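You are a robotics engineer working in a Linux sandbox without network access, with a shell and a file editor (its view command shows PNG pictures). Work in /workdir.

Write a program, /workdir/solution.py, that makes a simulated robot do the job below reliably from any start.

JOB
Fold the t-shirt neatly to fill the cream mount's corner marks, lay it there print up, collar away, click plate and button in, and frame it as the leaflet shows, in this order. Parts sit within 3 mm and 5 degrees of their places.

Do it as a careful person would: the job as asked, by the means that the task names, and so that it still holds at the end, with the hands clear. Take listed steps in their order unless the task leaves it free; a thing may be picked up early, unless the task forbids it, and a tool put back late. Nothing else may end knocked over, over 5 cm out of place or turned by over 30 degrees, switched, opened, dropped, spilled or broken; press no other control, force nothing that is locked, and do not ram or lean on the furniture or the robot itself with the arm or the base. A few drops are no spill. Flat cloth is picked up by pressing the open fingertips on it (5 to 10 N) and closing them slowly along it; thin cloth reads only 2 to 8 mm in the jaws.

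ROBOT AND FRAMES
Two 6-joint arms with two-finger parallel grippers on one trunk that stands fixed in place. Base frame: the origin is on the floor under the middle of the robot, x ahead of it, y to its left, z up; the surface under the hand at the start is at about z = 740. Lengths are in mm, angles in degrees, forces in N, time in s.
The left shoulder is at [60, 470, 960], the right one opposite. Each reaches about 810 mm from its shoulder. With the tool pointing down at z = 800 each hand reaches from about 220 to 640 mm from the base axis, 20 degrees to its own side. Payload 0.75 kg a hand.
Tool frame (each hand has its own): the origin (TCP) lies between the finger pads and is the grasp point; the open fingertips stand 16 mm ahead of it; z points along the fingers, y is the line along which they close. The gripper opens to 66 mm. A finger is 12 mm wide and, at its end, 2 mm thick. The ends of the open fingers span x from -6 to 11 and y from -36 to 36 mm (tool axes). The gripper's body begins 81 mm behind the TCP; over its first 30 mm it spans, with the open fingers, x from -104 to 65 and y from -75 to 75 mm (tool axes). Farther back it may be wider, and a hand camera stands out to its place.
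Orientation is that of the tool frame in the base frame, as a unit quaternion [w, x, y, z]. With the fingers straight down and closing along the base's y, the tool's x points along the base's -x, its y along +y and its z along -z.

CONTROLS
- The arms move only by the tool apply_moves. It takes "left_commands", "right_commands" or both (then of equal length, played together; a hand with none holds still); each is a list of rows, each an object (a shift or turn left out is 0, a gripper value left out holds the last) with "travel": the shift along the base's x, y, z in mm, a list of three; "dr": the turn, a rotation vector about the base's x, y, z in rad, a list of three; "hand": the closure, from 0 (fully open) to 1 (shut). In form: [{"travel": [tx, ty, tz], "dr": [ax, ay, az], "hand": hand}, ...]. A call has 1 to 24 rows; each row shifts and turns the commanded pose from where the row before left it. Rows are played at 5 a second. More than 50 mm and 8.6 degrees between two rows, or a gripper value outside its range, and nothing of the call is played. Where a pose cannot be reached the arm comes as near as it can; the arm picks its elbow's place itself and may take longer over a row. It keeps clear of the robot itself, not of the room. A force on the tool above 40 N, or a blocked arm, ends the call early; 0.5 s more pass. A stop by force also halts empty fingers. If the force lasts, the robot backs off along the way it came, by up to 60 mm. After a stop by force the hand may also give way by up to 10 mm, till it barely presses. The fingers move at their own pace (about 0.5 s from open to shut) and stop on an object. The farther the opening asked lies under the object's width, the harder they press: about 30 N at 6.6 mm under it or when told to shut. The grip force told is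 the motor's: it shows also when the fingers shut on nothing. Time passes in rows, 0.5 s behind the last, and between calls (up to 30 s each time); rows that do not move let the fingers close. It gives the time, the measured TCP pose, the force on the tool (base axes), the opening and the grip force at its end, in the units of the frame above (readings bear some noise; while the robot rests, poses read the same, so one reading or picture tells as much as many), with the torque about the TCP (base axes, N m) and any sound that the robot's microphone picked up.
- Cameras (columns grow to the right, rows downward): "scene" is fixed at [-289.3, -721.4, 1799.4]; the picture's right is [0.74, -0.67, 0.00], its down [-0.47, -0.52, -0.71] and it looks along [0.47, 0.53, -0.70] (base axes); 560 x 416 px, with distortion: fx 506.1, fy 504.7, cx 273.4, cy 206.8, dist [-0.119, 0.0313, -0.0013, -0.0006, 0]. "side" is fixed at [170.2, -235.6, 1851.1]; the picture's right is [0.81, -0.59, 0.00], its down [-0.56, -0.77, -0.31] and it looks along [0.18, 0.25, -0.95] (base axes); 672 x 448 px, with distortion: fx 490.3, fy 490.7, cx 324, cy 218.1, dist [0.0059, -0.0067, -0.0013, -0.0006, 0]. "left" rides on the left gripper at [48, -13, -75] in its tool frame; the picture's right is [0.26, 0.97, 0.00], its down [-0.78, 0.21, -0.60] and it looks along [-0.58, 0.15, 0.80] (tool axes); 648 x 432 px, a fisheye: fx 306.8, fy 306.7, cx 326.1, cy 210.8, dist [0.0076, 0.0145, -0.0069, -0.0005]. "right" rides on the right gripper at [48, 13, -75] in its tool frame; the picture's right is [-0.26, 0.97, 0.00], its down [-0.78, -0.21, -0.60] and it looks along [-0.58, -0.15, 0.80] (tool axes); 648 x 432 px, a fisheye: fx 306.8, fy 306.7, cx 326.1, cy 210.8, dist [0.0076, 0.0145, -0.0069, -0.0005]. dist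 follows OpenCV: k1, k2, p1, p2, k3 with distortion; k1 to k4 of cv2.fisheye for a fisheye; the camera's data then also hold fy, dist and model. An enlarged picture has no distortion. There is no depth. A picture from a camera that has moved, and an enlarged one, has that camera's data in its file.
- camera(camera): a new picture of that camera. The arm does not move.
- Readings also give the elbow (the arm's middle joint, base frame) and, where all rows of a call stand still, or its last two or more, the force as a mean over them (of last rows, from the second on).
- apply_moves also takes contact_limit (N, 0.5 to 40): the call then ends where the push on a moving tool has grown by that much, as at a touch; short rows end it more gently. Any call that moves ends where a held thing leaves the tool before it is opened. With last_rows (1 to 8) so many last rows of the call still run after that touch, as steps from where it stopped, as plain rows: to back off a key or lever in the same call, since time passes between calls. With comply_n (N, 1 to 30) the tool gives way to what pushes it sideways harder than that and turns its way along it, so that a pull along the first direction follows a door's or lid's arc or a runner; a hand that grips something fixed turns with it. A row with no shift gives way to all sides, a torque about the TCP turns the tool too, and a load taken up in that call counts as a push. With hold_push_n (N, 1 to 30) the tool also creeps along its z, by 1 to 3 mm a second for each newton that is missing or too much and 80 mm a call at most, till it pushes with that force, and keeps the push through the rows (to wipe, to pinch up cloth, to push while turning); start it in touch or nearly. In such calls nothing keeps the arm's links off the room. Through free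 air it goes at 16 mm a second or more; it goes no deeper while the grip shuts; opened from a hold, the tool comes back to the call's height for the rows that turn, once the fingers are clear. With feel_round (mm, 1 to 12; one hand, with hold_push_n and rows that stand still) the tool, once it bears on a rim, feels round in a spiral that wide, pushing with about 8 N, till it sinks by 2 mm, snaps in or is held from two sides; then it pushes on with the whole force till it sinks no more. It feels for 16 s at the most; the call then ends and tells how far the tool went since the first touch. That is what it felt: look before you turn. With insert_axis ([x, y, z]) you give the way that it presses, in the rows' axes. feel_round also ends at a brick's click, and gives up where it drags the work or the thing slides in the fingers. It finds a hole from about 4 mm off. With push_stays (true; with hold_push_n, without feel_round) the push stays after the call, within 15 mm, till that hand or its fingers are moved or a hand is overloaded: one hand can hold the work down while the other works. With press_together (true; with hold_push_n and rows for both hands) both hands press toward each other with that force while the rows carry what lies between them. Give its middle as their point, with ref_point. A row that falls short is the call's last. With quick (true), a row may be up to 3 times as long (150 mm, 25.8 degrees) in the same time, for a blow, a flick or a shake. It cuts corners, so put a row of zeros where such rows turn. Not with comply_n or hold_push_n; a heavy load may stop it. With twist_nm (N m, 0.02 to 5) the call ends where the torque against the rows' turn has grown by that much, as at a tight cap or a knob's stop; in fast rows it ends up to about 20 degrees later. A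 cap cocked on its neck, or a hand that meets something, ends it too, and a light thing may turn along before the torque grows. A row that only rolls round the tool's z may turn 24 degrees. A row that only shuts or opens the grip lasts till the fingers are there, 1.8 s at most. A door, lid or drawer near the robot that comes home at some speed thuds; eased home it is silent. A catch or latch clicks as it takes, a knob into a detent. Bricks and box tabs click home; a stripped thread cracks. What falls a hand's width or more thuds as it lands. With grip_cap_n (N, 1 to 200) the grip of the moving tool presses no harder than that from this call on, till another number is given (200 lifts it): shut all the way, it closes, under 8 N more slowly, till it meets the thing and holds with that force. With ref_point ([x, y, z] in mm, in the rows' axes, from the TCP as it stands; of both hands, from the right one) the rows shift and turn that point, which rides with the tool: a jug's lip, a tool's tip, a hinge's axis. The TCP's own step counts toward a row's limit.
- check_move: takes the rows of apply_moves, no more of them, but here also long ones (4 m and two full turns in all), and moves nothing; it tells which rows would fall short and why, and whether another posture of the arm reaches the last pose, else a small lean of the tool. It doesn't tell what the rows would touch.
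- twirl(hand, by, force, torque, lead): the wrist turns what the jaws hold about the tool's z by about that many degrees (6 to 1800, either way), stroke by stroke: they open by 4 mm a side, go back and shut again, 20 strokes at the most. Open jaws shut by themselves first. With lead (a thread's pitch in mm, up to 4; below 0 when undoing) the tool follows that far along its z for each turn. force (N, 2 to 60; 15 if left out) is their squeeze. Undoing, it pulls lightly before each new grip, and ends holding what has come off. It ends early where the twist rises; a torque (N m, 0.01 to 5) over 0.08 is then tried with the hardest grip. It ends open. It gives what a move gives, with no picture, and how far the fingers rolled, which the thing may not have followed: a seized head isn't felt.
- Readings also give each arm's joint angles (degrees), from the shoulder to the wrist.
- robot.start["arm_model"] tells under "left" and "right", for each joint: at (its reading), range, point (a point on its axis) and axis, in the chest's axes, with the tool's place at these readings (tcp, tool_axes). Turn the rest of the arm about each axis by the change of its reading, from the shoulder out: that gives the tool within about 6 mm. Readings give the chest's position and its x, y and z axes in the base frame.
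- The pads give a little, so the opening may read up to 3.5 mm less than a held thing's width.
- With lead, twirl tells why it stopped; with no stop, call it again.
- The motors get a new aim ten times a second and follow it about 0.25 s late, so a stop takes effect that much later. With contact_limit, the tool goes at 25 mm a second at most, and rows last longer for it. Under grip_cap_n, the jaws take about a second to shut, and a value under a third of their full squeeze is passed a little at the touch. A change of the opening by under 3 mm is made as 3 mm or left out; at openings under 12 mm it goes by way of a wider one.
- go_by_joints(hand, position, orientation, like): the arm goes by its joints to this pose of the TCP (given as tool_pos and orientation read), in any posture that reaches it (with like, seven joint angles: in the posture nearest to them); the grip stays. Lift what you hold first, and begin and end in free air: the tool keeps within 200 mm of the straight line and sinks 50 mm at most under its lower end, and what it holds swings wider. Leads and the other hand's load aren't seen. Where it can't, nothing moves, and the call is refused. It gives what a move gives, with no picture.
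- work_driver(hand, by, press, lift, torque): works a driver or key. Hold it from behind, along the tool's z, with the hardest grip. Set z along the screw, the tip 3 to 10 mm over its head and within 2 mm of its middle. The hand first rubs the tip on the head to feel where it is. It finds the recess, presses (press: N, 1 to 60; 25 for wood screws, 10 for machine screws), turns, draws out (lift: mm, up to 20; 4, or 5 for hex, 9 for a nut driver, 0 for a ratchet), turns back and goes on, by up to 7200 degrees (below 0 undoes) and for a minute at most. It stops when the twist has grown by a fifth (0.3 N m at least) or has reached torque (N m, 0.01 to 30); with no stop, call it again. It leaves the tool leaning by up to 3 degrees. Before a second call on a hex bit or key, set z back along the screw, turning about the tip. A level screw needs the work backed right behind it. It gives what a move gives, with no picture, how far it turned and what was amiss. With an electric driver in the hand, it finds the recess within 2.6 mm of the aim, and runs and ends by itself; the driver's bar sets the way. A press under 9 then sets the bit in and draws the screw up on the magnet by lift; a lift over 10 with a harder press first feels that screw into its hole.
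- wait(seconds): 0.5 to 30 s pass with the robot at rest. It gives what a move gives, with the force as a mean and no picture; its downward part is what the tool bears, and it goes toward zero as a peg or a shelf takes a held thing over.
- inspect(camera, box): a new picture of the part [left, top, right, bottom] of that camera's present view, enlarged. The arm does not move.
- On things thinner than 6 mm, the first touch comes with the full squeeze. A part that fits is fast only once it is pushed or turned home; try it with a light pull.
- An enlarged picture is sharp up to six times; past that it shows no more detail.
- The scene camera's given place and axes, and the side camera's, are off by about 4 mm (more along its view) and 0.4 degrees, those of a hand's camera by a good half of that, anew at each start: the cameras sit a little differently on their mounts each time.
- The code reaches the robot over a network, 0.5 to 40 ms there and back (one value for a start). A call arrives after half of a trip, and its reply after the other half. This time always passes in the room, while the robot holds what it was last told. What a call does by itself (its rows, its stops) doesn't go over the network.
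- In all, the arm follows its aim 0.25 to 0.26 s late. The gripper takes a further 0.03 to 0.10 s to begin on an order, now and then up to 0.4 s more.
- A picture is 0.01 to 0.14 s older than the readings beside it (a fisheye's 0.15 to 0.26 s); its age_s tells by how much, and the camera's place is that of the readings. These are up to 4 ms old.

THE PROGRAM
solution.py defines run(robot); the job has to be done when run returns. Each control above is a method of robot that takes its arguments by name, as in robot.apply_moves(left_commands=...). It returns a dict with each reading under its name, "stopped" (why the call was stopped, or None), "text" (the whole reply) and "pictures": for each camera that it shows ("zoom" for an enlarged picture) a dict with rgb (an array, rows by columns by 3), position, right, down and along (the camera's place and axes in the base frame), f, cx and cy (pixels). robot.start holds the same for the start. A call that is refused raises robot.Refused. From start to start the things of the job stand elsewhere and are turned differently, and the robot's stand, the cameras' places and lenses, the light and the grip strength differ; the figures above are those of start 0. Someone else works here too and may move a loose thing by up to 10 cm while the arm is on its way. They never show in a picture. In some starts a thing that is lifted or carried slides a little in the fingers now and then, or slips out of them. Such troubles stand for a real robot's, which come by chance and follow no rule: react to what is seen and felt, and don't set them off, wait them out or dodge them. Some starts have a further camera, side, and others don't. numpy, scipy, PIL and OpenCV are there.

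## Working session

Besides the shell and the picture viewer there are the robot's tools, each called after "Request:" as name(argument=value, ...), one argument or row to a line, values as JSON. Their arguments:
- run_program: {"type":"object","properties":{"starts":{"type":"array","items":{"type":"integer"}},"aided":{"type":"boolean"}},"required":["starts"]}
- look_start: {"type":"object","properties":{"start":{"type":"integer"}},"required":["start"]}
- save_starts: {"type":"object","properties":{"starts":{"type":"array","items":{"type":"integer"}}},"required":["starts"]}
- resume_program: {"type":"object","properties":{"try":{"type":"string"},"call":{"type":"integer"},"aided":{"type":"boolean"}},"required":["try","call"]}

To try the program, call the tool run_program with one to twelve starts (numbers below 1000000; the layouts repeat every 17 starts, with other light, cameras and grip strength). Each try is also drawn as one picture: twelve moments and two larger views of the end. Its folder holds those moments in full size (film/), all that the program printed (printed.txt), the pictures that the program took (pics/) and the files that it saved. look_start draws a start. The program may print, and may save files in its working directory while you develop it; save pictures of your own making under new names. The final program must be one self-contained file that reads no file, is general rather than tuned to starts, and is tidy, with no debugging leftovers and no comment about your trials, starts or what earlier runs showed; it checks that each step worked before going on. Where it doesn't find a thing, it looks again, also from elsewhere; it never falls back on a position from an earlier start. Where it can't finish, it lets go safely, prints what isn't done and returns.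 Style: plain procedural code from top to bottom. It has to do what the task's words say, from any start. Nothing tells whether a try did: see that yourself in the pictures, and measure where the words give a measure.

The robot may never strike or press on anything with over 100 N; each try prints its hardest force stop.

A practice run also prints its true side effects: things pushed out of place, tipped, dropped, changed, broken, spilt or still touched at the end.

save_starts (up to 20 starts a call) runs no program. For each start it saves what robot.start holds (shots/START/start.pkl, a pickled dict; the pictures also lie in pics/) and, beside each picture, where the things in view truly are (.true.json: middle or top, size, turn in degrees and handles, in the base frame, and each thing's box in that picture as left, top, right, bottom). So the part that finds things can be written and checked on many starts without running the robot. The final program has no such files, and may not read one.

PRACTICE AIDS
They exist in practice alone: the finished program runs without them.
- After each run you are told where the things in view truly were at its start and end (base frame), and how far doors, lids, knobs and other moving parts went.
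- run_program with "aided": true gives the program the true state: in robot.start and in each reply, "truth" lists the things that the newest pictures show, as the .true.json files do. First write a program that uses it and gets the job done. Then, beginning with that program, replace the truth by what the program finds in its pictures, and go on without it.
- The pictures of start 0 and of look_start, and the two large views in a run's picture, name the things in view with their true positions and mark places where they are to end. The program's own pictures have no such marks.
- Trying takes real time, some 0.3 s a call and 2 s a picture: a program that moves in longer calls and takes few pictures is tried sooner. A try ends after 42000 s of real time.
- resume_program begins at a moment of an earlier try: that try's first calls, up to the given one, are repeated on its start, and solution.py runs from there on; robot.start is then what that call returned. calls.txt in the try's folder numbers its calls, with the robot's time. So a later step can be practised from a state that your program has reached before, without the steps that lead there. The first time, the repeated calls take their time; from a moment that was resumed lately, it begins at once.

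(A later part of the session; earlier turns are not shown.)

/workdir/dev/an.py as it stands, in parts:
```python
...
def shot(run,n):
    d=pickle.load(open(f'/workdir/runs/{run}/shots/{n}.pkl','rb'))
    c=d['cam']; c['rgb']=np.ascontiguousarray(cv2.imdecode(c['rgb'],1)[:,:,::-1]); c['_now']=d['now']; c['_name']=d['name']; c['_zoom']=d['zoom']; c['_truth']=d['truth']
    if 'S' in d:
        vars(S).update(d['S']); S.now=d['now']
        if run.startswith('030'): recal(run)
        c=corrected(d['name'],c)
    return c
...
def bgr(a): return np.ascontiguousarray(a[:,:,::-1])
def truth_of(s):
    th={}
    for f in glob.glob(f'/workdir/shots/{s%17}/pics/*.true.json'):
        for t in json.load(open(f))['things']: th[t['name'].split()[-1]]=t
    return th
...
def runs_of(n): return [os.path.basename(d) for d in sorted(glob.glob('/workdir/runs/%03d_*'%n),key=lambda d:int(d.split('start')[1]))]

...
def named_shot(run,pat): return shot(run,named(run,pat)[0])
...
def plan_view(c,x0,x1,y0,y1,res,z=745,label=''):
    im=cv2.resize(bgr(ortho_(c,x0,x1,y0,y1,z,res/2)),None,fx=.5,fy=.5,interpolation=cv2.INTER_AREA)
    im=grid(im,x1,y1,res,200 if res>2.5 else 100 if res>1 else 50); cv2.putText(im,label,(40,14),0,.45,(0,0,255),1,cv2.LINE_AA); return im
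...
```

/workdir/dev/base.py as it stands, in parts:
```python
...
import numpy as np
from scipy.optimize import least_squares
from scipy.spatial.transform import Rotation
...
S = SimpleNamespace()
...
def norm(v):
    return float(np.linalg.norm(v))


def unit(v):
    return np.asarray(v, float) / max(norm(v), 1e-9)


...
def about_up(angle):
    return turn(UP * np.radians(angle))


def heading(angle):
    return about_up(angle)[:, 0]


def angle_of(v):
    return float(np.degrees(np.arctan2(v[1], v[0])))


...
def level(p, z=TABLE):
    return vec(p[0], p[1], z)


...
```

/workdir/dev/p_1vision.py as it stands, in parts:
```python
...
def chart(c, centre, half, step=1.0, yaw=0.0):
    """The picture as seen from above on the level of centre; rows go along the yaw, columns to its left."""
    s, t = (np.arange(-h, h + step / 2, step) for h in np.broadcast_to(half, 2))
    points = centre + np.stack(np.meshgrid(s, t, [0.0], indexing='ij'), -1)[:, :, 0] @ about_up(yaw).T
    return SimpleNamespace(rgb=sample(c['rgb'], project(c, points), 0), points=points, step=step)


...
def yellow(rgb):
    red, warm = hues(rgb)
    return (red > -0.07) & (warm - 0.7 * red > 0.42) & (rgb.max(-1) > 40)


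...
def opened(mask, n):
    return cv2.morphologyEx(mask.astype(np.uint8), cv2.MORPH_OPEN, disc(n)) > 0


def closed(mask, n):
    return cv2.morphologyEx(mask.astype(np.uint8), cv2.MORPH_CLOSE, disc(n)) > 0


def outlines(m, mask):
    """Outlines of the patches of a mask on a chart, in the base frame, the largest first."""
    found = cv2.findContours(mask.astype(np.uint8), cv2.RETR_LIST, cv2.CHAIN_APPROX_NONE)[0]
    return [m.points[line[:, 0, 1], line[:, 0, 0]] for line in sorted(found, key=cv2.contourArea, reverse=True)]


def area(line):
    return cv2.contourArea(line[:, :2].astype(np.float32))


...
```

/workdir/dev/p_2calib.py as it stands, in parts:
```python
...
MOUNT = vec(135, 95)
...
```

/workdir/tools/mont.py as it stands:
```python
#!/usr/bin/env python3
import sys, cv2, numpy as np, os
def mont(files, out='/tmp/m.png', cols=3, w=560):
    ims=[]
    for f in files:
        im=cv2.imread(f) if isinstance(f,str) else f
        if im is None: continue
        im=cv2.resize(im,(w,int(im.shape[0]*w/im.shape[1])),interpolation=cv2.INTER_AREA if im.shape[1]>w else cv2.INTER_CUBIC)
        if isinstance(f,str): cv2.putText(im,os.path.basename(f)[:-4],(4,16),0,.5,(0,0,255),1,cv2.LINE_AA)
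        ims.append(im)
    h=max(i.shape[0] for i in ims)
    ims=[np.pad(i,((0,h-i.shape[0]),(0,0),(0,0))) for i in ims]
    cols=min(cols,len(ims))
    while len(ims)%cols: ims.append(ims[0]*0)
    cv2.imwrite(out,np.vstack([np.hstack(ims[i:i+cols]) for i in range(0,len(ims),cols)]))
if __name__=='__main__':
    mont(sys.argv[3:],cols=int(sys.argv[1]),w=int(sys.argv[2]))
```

View /tmp/m.png

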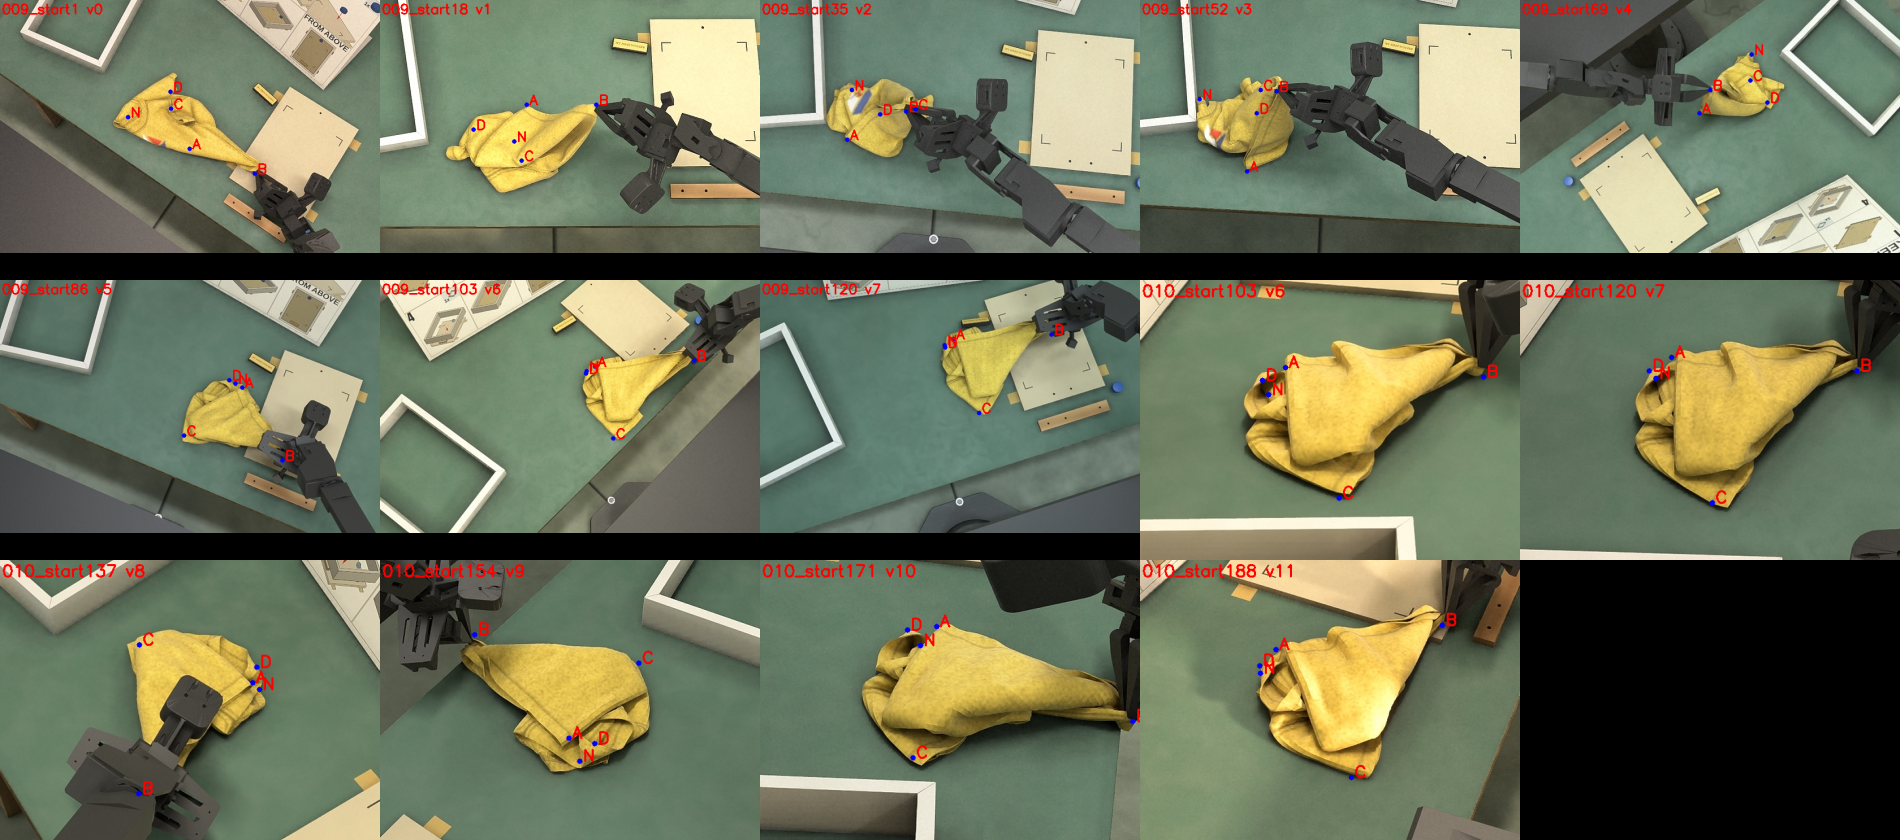

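```bash
cd /workdir && cat > dev/p_6shirt.py <<'E'


# ---------------------------------------------------------------- seeing the shirt

def cloth(m):
    """Mask of the shirt on a chart; in sunlight its yellow is bleached."""
    beside_mount = (abs(m.points - S.mount)[..., :2] > MOUNT + 20).any(-1)
    bleached = (m.rgb[..., 0] >= 250) & (m.rgb[..., 1] >= 235) & (beside_mount | (m.rgb[..., 1] >= 245) & (m.rgb[..., 2] < 190))
    return opened(closed(yellow(m.rgb) | bleached, 3), 7 / m.step)


def shirt_in(c, centre, half, step=1.0):
    """The shirt's outline, its area and the outline of what shows of its print, or None."""
    m = chart(c, centre, half, step)
    lines = [line for line in outlines(m, cloth(m)) if area(line) > 8000]
    if not lines:
        return None
    return SimpleNamespace(line=lines[0], area=area(lines[0]))


def along(polygon, step=3.0):
    """Points along a closed polygon."""
    return np.vstack([np.linspace(a, b, int(norm(b - a) / step) + 1, endpoint=False) for a, b in zip(polygon, np.roll(polygon, -1, 0))])


def fit_shape(line, polygon):
    """Origin and axes at which a polygon fits an outline best, and how far the outline's points lie off it."""
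    model, points = along(np.c_[polygon, np.zeros(len(polygon))]), line[::4]
    tree, fits = cKDTree(model), []
    for yaw in range(0, 360, 20):
        R = about_up(yaw)
        origin = points.mean(0) - R @ model.mean(0)
        for _ in range(25):
            misses, index = tree.query((points - origin) @ R)
            weights = 1 / (1 + (misses / 10) ** 2)
            a, b = np.average(model[index], 0, weights), np.average(points, 0, weights)
            H = (points - b).T @ ((model[index] - a) * weights[:, None])
            R = about_up(angle_of((H[0, 0] + H[1, 1], H[1, 0] - H[0, 1])))
            origin = b - R @ a
        fits.append(SimpleNamespace(origin=origin, R=R, misses=misses))
    return min(fits, key=lambda fit: np.minimum(fit.misses, 25).mean())


def farthest(line, near, direction, within=30):
    """The outline's tip in a direction, among its points near a place."""
    distance = np.linalg.norm((line - near)[:, :2], axis=1)
    points = line[distance < max(within, distance.min() + 5)]
    reach = points @ unit(direction)
    return points[reach > reach.max() - 1.5].mean(0)
E
sed -i 's/^from scipy.optimize import least_squares/&\nfrom scipy.spatial import cKDTree/' dev/base.py
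cat > /tmp/t.py <<'E'
exec(open('/workdir/dev/an.py').read())
rad=[]
for run in runs_of(30):
    s=int(run.split('start')[1]); t=truth_of(s)['t-shirt']; oc=np.array(t['own_corners']); A,B,C=oc[0],oc[1],oc[2]
    c=named_shot(run,'heap'); L=shirt_in(c,level(t['centre'],745),150).line; R=about_up(angle_of(C-B))
    b=farthest(L,B,R@heading(130)); cc=farthest(L,C,R@heading(50)); R=about_up(angle_of(cc-b)); q=(L-b)@R
    print(s,'len %.0f'%norm(cc-b),'B',((B-b)@R)[:2],'C',((C-b)@R)[:2],'A',((A-b)@R)[:2],A[2],'area %.0f'%area(L))
    if s in (223,224,228,230): print(cv2.approxPolyDP(q[:,:2].astype(np.float32),3.5,True)[:,0].round().astype(int).tolist())
E
python3 /tmp/t.py
```

```text
221 len 170 B [-0.5 -2.5] C [167.6 -12.1] A [  67.8 -138.7] 775.0 area 22729
222 len 172 B [-1.3  1.5] C [165.8  -9.5] A [  66.1 -134.8] 775.0 area 23310
223 len 170 B [-1.2 -3.9] C [166.1 -13.4] A [  66.3 -139.7] 775.0 area 22915
[[-18, -21], [-24, -38], [-22, -58], [21, -97], [20, -104], [53, -149], [78, -147], [96, -155], [129, -149], [169, -109], [180, -54], [169, 1], [134, -2], [92, -13], [64, -13], [40, -24], [32, -23], [4, 3]]
224 len 171 B [ 0.5 -4.1] C [167.7 -14.1] A [  68.7 -139.9] 775.0 area 23058
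[[-18, -21], [-24, -38], [-21, -59], [55, -146], [76, -144], [94, -155], [124, -150], [171, -107], [180, -64], [171, 1], [133, -1], [85, -15], [60, -12], [45, -25], [33, -22], [4, 3]]
225 len 170 B [-1.7 -0.6] C [165.5 -10.6] A [  66.5 -136.5] 775.0 area 22788
226 len 176 B [-1.1 -1.9] C [176.2  -9.8] A [  69.4 -134.3] 774.0 area 24067
227 len 175 B [2.1 1.7] C [169.6  -9.7] A [  67.9 -134.7] 775.0 area 23420
228 len 171 B [ 0.5 -1.5] C [167.5 -11.2] A [  67.5 -136.8] 775.0 area 23208
[[-18, -21], [-24, -35], [-22, -58], [17, -98], [17, -105], [57, -149], [80, -146], [95, -156], [126, -151], [172, -104], [180, -66], [171, 1], [137, -1], [92, -14], [63, -12], [38, -25], [5, 4]]
229 len 177 B [-2.4  1.4] C [172.3  -6.7] A [  70.  -133.6] 774.0 area 24686
230 len 171 B [ 4.  -2.5] C [171.7 -11.8] A [  71.2 -138. ] 775.0 area 23582
[[-21, -27], [-21, -62], [57, -149], [82, -150], [99, -159], [130, -153], [170, -110], [180, -71], [176, -11], [170, 1], [131, -1], [88, -17], [63, -13], [41, -28], [3, 4]]
233 len 172 B [ 0.6 -1.2] C [167.8 -10.2] A [  68.7 -137.1] 775.0 area 23454
235 len 171 B [ 1.9 -1.1] C [169.7 -10.1] A [  69.4 -136.2] 775.0 area 22768
```

```bash
cd /workdir && awk '/^def run\(/,0' runs/033_start221/solution.py; W=200 tools/l 33 221 | awk 'NR>40' | grep -n -A22 -m1 "^#7[0-9] " | head -5; grep -n "^part\|^held\|^frame\|STOP" runs/033_start221/log.txt runs/033_start222/log.txt | cut -c1-150
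```

```text
def run(r):
    dev_begin(r); calibrate(); L=start_no()%17
    try:
        if L in (4,8,14):
            place_frame(); go('right',rest('right'),way())
            f=sight_frame([keep('end', view(S.mount, 200, n)) for n in ('side', 'scene')], SimpleNamespace(top=on_mount(0,0,FRAME_TOP),R=np.eye(3)), HELD)
            if f: say('end', f.top - S.mount, np.degrees(rotvec(f.R)))
        else:
            park_part('plate',on_mount(-20,-175)); go('right',rest('right'),way())
            insert_part('plate'); go('right',rest('right'),way())
            insert_part('button'); go('right',rest('right'),way())
            snap('end',S.mount,200)
            shift_frame(vec(S.mount[0],S.mount[1]+700,0)); go('left',rest('left'),way()); f=find_frame(); say('end',f.top-S.mount,angle_of(f.R[:,0]))
    except Stuck as e: say('STUCK',e)
    done()
35:#70 {right: 1} real 0.9/148 t=83.5 | r [442, -510, 816] e[1.3, -0.8, -0.2] F[-9, 0, 1] g41.7
36-#71 camera {camera: right} real 0.8/149
37-#72 inspect right real 0.9/150
38-part plate [ 442.6 -508.6 753.4] [-35.3 -4.3] -82.7 0.42191678
39-#73 {right: 2} real 1.3/152 t=84.7 | r [443, -508, 764] e[0.8, 0.4, 0.4] F[1, 0, 3] g33.8
runs/033_start221/log.txt:30:part plate [ 310.6 -362.5  758.7] [-0.4 -4.2] -121.1 0.35222757
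runs/033_start221/log.txt:37:held plate [-1.4 -1.1 -7.1] [-0.6 -0.1 -6.4] [ 0.4  0.7 -0.1] 0.06
runs/033_start221/log.txt:50:part plate [ 389.5 -421.9  756. ] [ 1.1 -1.2] -90.4 0.3540885
runs/033_start221/log.txt:63:part plate [ 434.9 -508.7  753.6] [-35.2  -4.1] -83.1 0.4335121
runs/033_start221/log.txt:77:part plate [ 442.6 -508.6  753.4] [-35.3  -4.3] -82.7 0.42191678
runs/033_start222/log.txt:24:part plate [ 596.8 -112.2  756.1] [ 0.2 -1.1] -99.9 0.35116333
runs/033_start222/log.txt:31:held plate [-0.7  0.5 -5.9] [-0.9 -0.9 -6.7] [ 7.4  0.3 -0.6] 0.07
```

```bash
cd /workdir && W=170 tools/l 33 221 | sed -n 39,66p; W=170 tools/l 33 222 | sed -n 33,60p; cat runs/033_start221/printed.txt | tail; sed -n 1,200p runs/033_start221/calls.txt | sed -n 44,56p | cut -c1-200
```

```text
#36 {right: 2} real 2.1/86 t=42.2 | r [311, -363, 834] e[0.7, -0.2, -0.9] F[-1, 0, -6] g18.9
#37 {right: 5} real 2.8/89 t=43.7 | r [390, -421, 837] e[-0.6, -0.1, 2.3] F[-8, -2, 2] g18.9
#38 {right: 2} real 2.3/91 t=44.7 | r [394, -420, 760] e[2.8, 1.1, 0.2] F[2, -1, 3] g18.9
#39 {right: 1} real 1.4/92 t=45.5 | r [391, -422, 759] e[-0.4, -0.5, -1.3] F[8, 2, -6] g18.9
#40 {right: 12} real 4.7/97 t=48.7 | r [391, -422, 850] e[-0.3, -1.2, -0.5] F[-1, 0, -6] g33.8
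#41 {right: 17} real 4.8/102 t=52.6 | r [170, -639, 1043] e[-0.3, 0.9, 3.0] F[-2, 4, -7] g33.8
#42 inspect side real 0.8/103
#43 inspect side real 0.6/103
#44 {right: 16} real 4.8/108 t=56.5 | r [388, -422, 815] e[-0.6, 0.2, -1.4] F[-8, -1, 2] g39.8
#45 {right: 1} real 0.9/109 t=57.2 | r [389, -422, 815] e[0.4, 0.8, -1.1] F[0, 0, -6] g39.8
#46 camera {camera: right} real 1.1/110
#47 inspect right real 1.0/111
part plate [ 389.5 -421.9 756. ] [ 1.1 -1.2] -90.4 0.3540885
#48 {right: 2} real 1.4/113 t=58.3 | r [391, -422, 768] e[1.2, 0.0, 2.2] F[2, 0, 4] g33.8
#49 {right: 2} real 1.5/115 t=59.2 | r [389, -422, 750] e[-0.8, -0.2, -0.4] F[3, 0, 3] g33.8
#50 {right: 1} real 1.6/116 t=60.4 | r [387, -423, 749] e[-2.1, -1.3, -0.9] F[-8, -3, 2] g0.0
#51 {right: 2} real 1.2/117 t=61.5 | r [389, -422, 778] e[-0.2, 0.0, -1.5] F[-2, 0, -6] g0.0
#52 {right: 6} real 2.1/119 t=63.4 | r [391, -420, 840] e[1.8, 1.7, -0.5] F[-2, 0, -6] g44.5
#53 {right: 19} real 4.8/124 t=67.7 | r [170, -641, 1043] e[-0.4, -1.4, 2.7] F[-3, 4, -6] g44.5
#54 inspect side real 0.6/125
#55 inspect side real 0.6/126
#56 {right: 9} real 2.7/128 t=70.2 | r [432, -507, 815] e[-1.7, 1.6, -1.7] F[-8, 0, 2] g41.5
#57 {right: 1} real 1.2/130 t=70.9 | r [435, -508, 817] e[1.7, 0.2, 0.2] F[-9, 2, 1] g41.5
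#58 camera {camera: right} real 0.9/131
#59 inspect right real 1.0/132
part plate [ 434.9 -508.7 753.6] [-35.2 -4.1] -83.1 0.4335121
#60 {right: 2} real 1.2/133 t=72.0 | r [436, -511, 766] e[1.3, -2.2, 1.9] F[1, 0, 2] g33.6
#61 {right: 1} real 0.8/134 t=72.7 | r [435, -509, 763] e[0.3, -0.2, -1.0] F[2, -1, 3] g33.6
#30 {right: 2} real 2.4/81 t=38.8 | r [597, -110, 835] e[-0.1, 1.9, -0.1] F[-2, 0, -6] g19.0
#31 {right: 8} real 4.1/85 t=41.0 | r [494, -424, 837] e[0.6, -2.6, 1.7] F[12, 0, -3] g19.0
#32 {right: 2} real 2.0/87 t=41.9 | r [492, -419, 760] e[-0.8, 2.6, 0.5] F[2, 0, 3] g19.0
#33 {right: 1} real 1.6/89 t=42.7 | r [492, -422, 759] e[-0.8, -0.5, -0.9] F[-9, 0, 2] g19.0
#34 {right: 12} real 4.9/94 t=46.1 | r [492, -422, 849] e[-0.9, -1.0, -0.9] F[-1, 0, -5] g33.9
#35 {right: 17} real 5.1/99 t=50.1 | r [170, -638, 1041] e[0.1, 1.9, 1.1] F[0, 1, -6] g33.9
#36 inspect side real 0.6/100
#37 inspect side real 0.6/100
#38 {right: 16} real 4.8/105 t=54.1 | r [495, -424, 818] e[1.0, -1.6, 1.6] F[-10, -2, 0] g39.9
#39 {right: 1} real 1.3/106 t=54.8 | r [494, -424, 815] e[-0.1, -1.5, -2.0] F[4, -1, 2] g39.9
#40 camera {camera: right} real 1.2/108
#41 {right: 20} real 5.9/114 t=59.5 | r [170, -638, 1040] e[0.1, 2.3, -0.0] F[-1, 3, -6] g39.9
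#42 inspect side real 0.9/115
#43 inspect side real 0.7/115
#44 {right: 14} real 4.4/120 t=63.0 | r [535, -416, 816] e[-2.7, 0.2, -0.8] F[-11, -2, 1] g39.9
#45 {right: 1} real 0.8/121 t=63.8 | r [539, -416, 817] e[1.7, 0.6, 0.5] F[-13, -1, 1] g39.9
#46 camera {camera: right} real 1.1/122
#47 inspect right real 1.0/123
#48 {right: 18} real 4.8/128 t=68.2 | r [172, -642, 1042] e[1.6, -1.8, 2.5] F[0, 2, -6] g39.9
#49 inspect side real 0.8/128
#50 inspect side real 0.5/129
#51 {right: 14} real 3.6/133 t=71.7 | r [535, -416, 813] e[-2.1, 0.2, -4.0] F[-12, -2, 1] g39.9
#52 {right: 1} real 0.8/134 t=72.4 | r [539, -416, 816] e[1.3, 0.9, -0.3] F[-4, 0, -4] g39.9
#53 camera {camera: right} real 0.9/134
#54 {right: 17} real 4.1/139 t=76.5 | r [167, -643, 1042] e[-2.9, -3.1, 1.7] F[2, 2, -5] g39.9
#55 inspect side real 0.7/139
#56 inspect side real 0.6/140
#57 {right: 14} real 3.9/144 t=80.0 | r [540, -415, 816] e[2.4, 1.7, -0.7] F[-12, -1, 0] g39.9
44 56.5 s apply_moves
45 57.2 s apply_moves
46 57.2 s camera
47 57.2 s inspect
48 58.3 s apply_moves
49 59.2 s apply_moves
50 60.4 s apply_moves
51 61.5 s apply_moves
52 63.4 s apply_moves
53 67.7 s apply_moves
54 67.8 s inspect
55 67.8 s inspect
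56 70.2 s apply_moves
```

```bash
cd /workdir && cat > /tmp/t.py <<'E'
exec(open('/workdir/dev/an.py').read())
ims=[]
for run,lo,hi in (('033_start221',44,62),('033_start222',38,56)):
    for n in sorted(int(os.path.basename(f)[:-4]) for f in glob.glob(f'/workdir/runs/{run}/shots/*.pkl')):
        if lo<=n<=hi:
            c=shot(run,n); t=[(t['centre'],t.get('tilt')) for t in c['_truth'] or [] if 'plate' in t['name']]
            print(run,n,c['_name'],c['_zoom'],t)
            if c['_name']=='right' and not c['_zoom'] or t and c['_name']=='side':
                im=bgr(c['rgb']); cv2.putText(im,f'{run[-3:]} {n}',(3,24),0,.8,(0,0,255),2); ims.append(im)
mont(ims[:12],cols=4,w=400)
E
python3 /tmp/t.py
```

```text
033_start221 46 right False [([388.0, -424.0, 748.0], 0)]
033_start221 47 right True [([388.0, -424.0, 748.0], 0)]
033_start221 54 side True [([437.0, -510.0, 747.0], 38)]
033_start221 55 side True [([437.0, -510.0, 747.0], 38)]
033_start221 58 right False [([437.0, -510.0, 747.0], 38)]
033_start221 59 right True [([437.0, -510.0, 747.0], 38)]
033_start222 40 right False []
033_start222 42 side True []
033_start222 43 side True []
033_start222 46 right False []
033_start222 47 right True []
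033_start222 49 side True []
033_start222 50 side True []
033_start222 53 right False []
033_start222 55 side True []
033_start222 56 side True []
```

View /tmp/m.png

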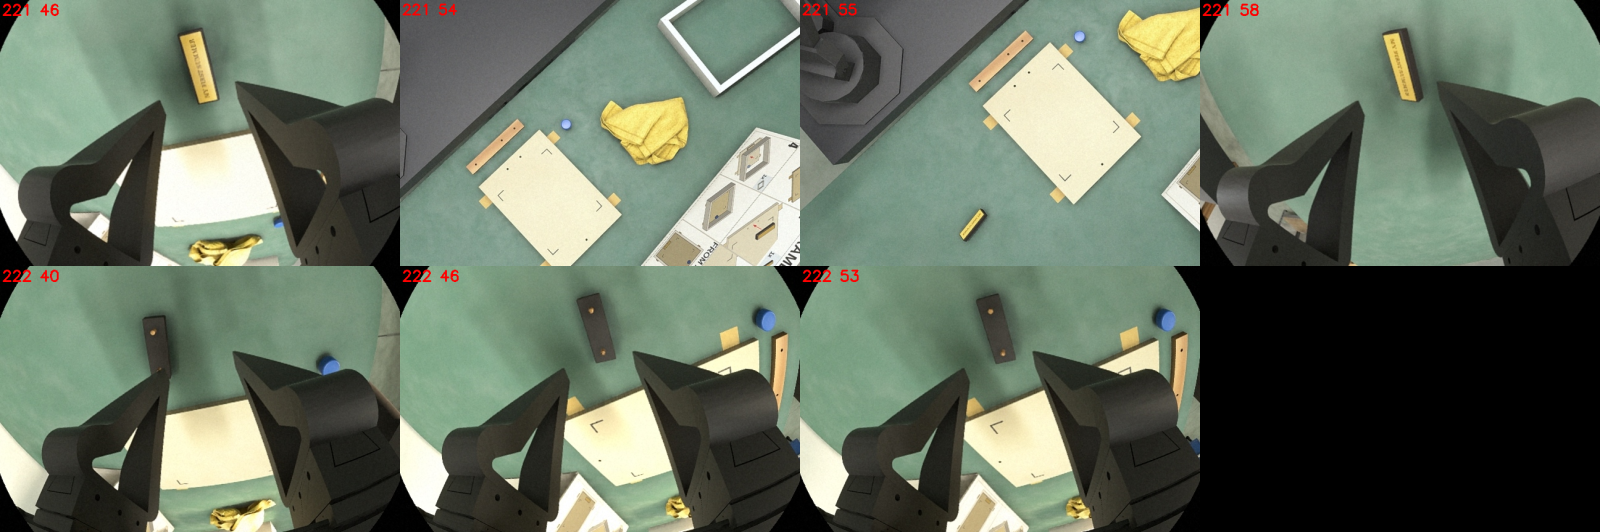

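```bash
cd /workdir && cat > /tmp/t.py <<'E'
exec(open('/workdir/dev/an.py').read())
ims=[]
run='033_start222'
for n in (37,43,50):
    c=shot(run,n); print(c['position']); ims.append(plan_view(c,430,600,-500,-330,0.45,750,str(n)))
c=shot(run,47); ims.append(bgr(c['rgb']))
mont(ims,cols=4,w=400)
E
python3 /tmp/t.py; ls runs/033_start222; cat runs/033_start222/printed.txt; grep -c . runs/033_start22*/log.txt; for s in 223 225 226 227 229; do grep -h "^part\|STUCK" runs/033_start$s/log.txt 2>/dev/null | cut -c1-90; echo; done
```

```text
[ 249.7  196.5 1829.7]
[ 249.7  196.5 1829.7]
[ 249.7  196.5 1829.7]
calls.txt
film
film.png
log.txt
pics
printed.txt
shots
solution.py
state
v_023_plate.png
v_029_plate.png
v_047_plate.png
runs/033_start221/log.txt:90
runs/033_start222/log.txt:63
runs/033_start224/log.txt:156
runs/033_start225/log.txt:63
runs/033_start227/log.txt:163
runs/033_start229/log.txt:63



part plate [339.8 -94.9 756.9] [ 1. -1.] -62.9 0.43194693
part plate [ 441.6 -474.4  755.1] [-0.   1.8] -89.5 0.4413492
part button [ 339.2 -171.   753.9] [-0. -0.] -0.0 None
```

View /tmp/m.png

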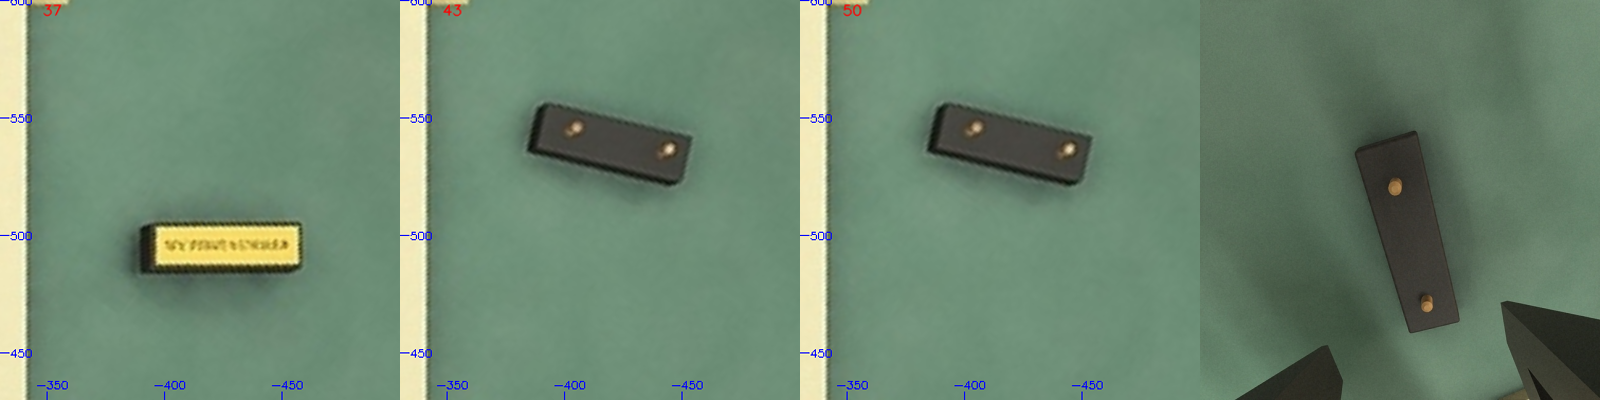

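```bash
cd /workdir && tools/o 30 all m-280,330,-350,850 4 2.6 221,222,223,224,225,226,229,235 && echo ok
```

```text
ok
```

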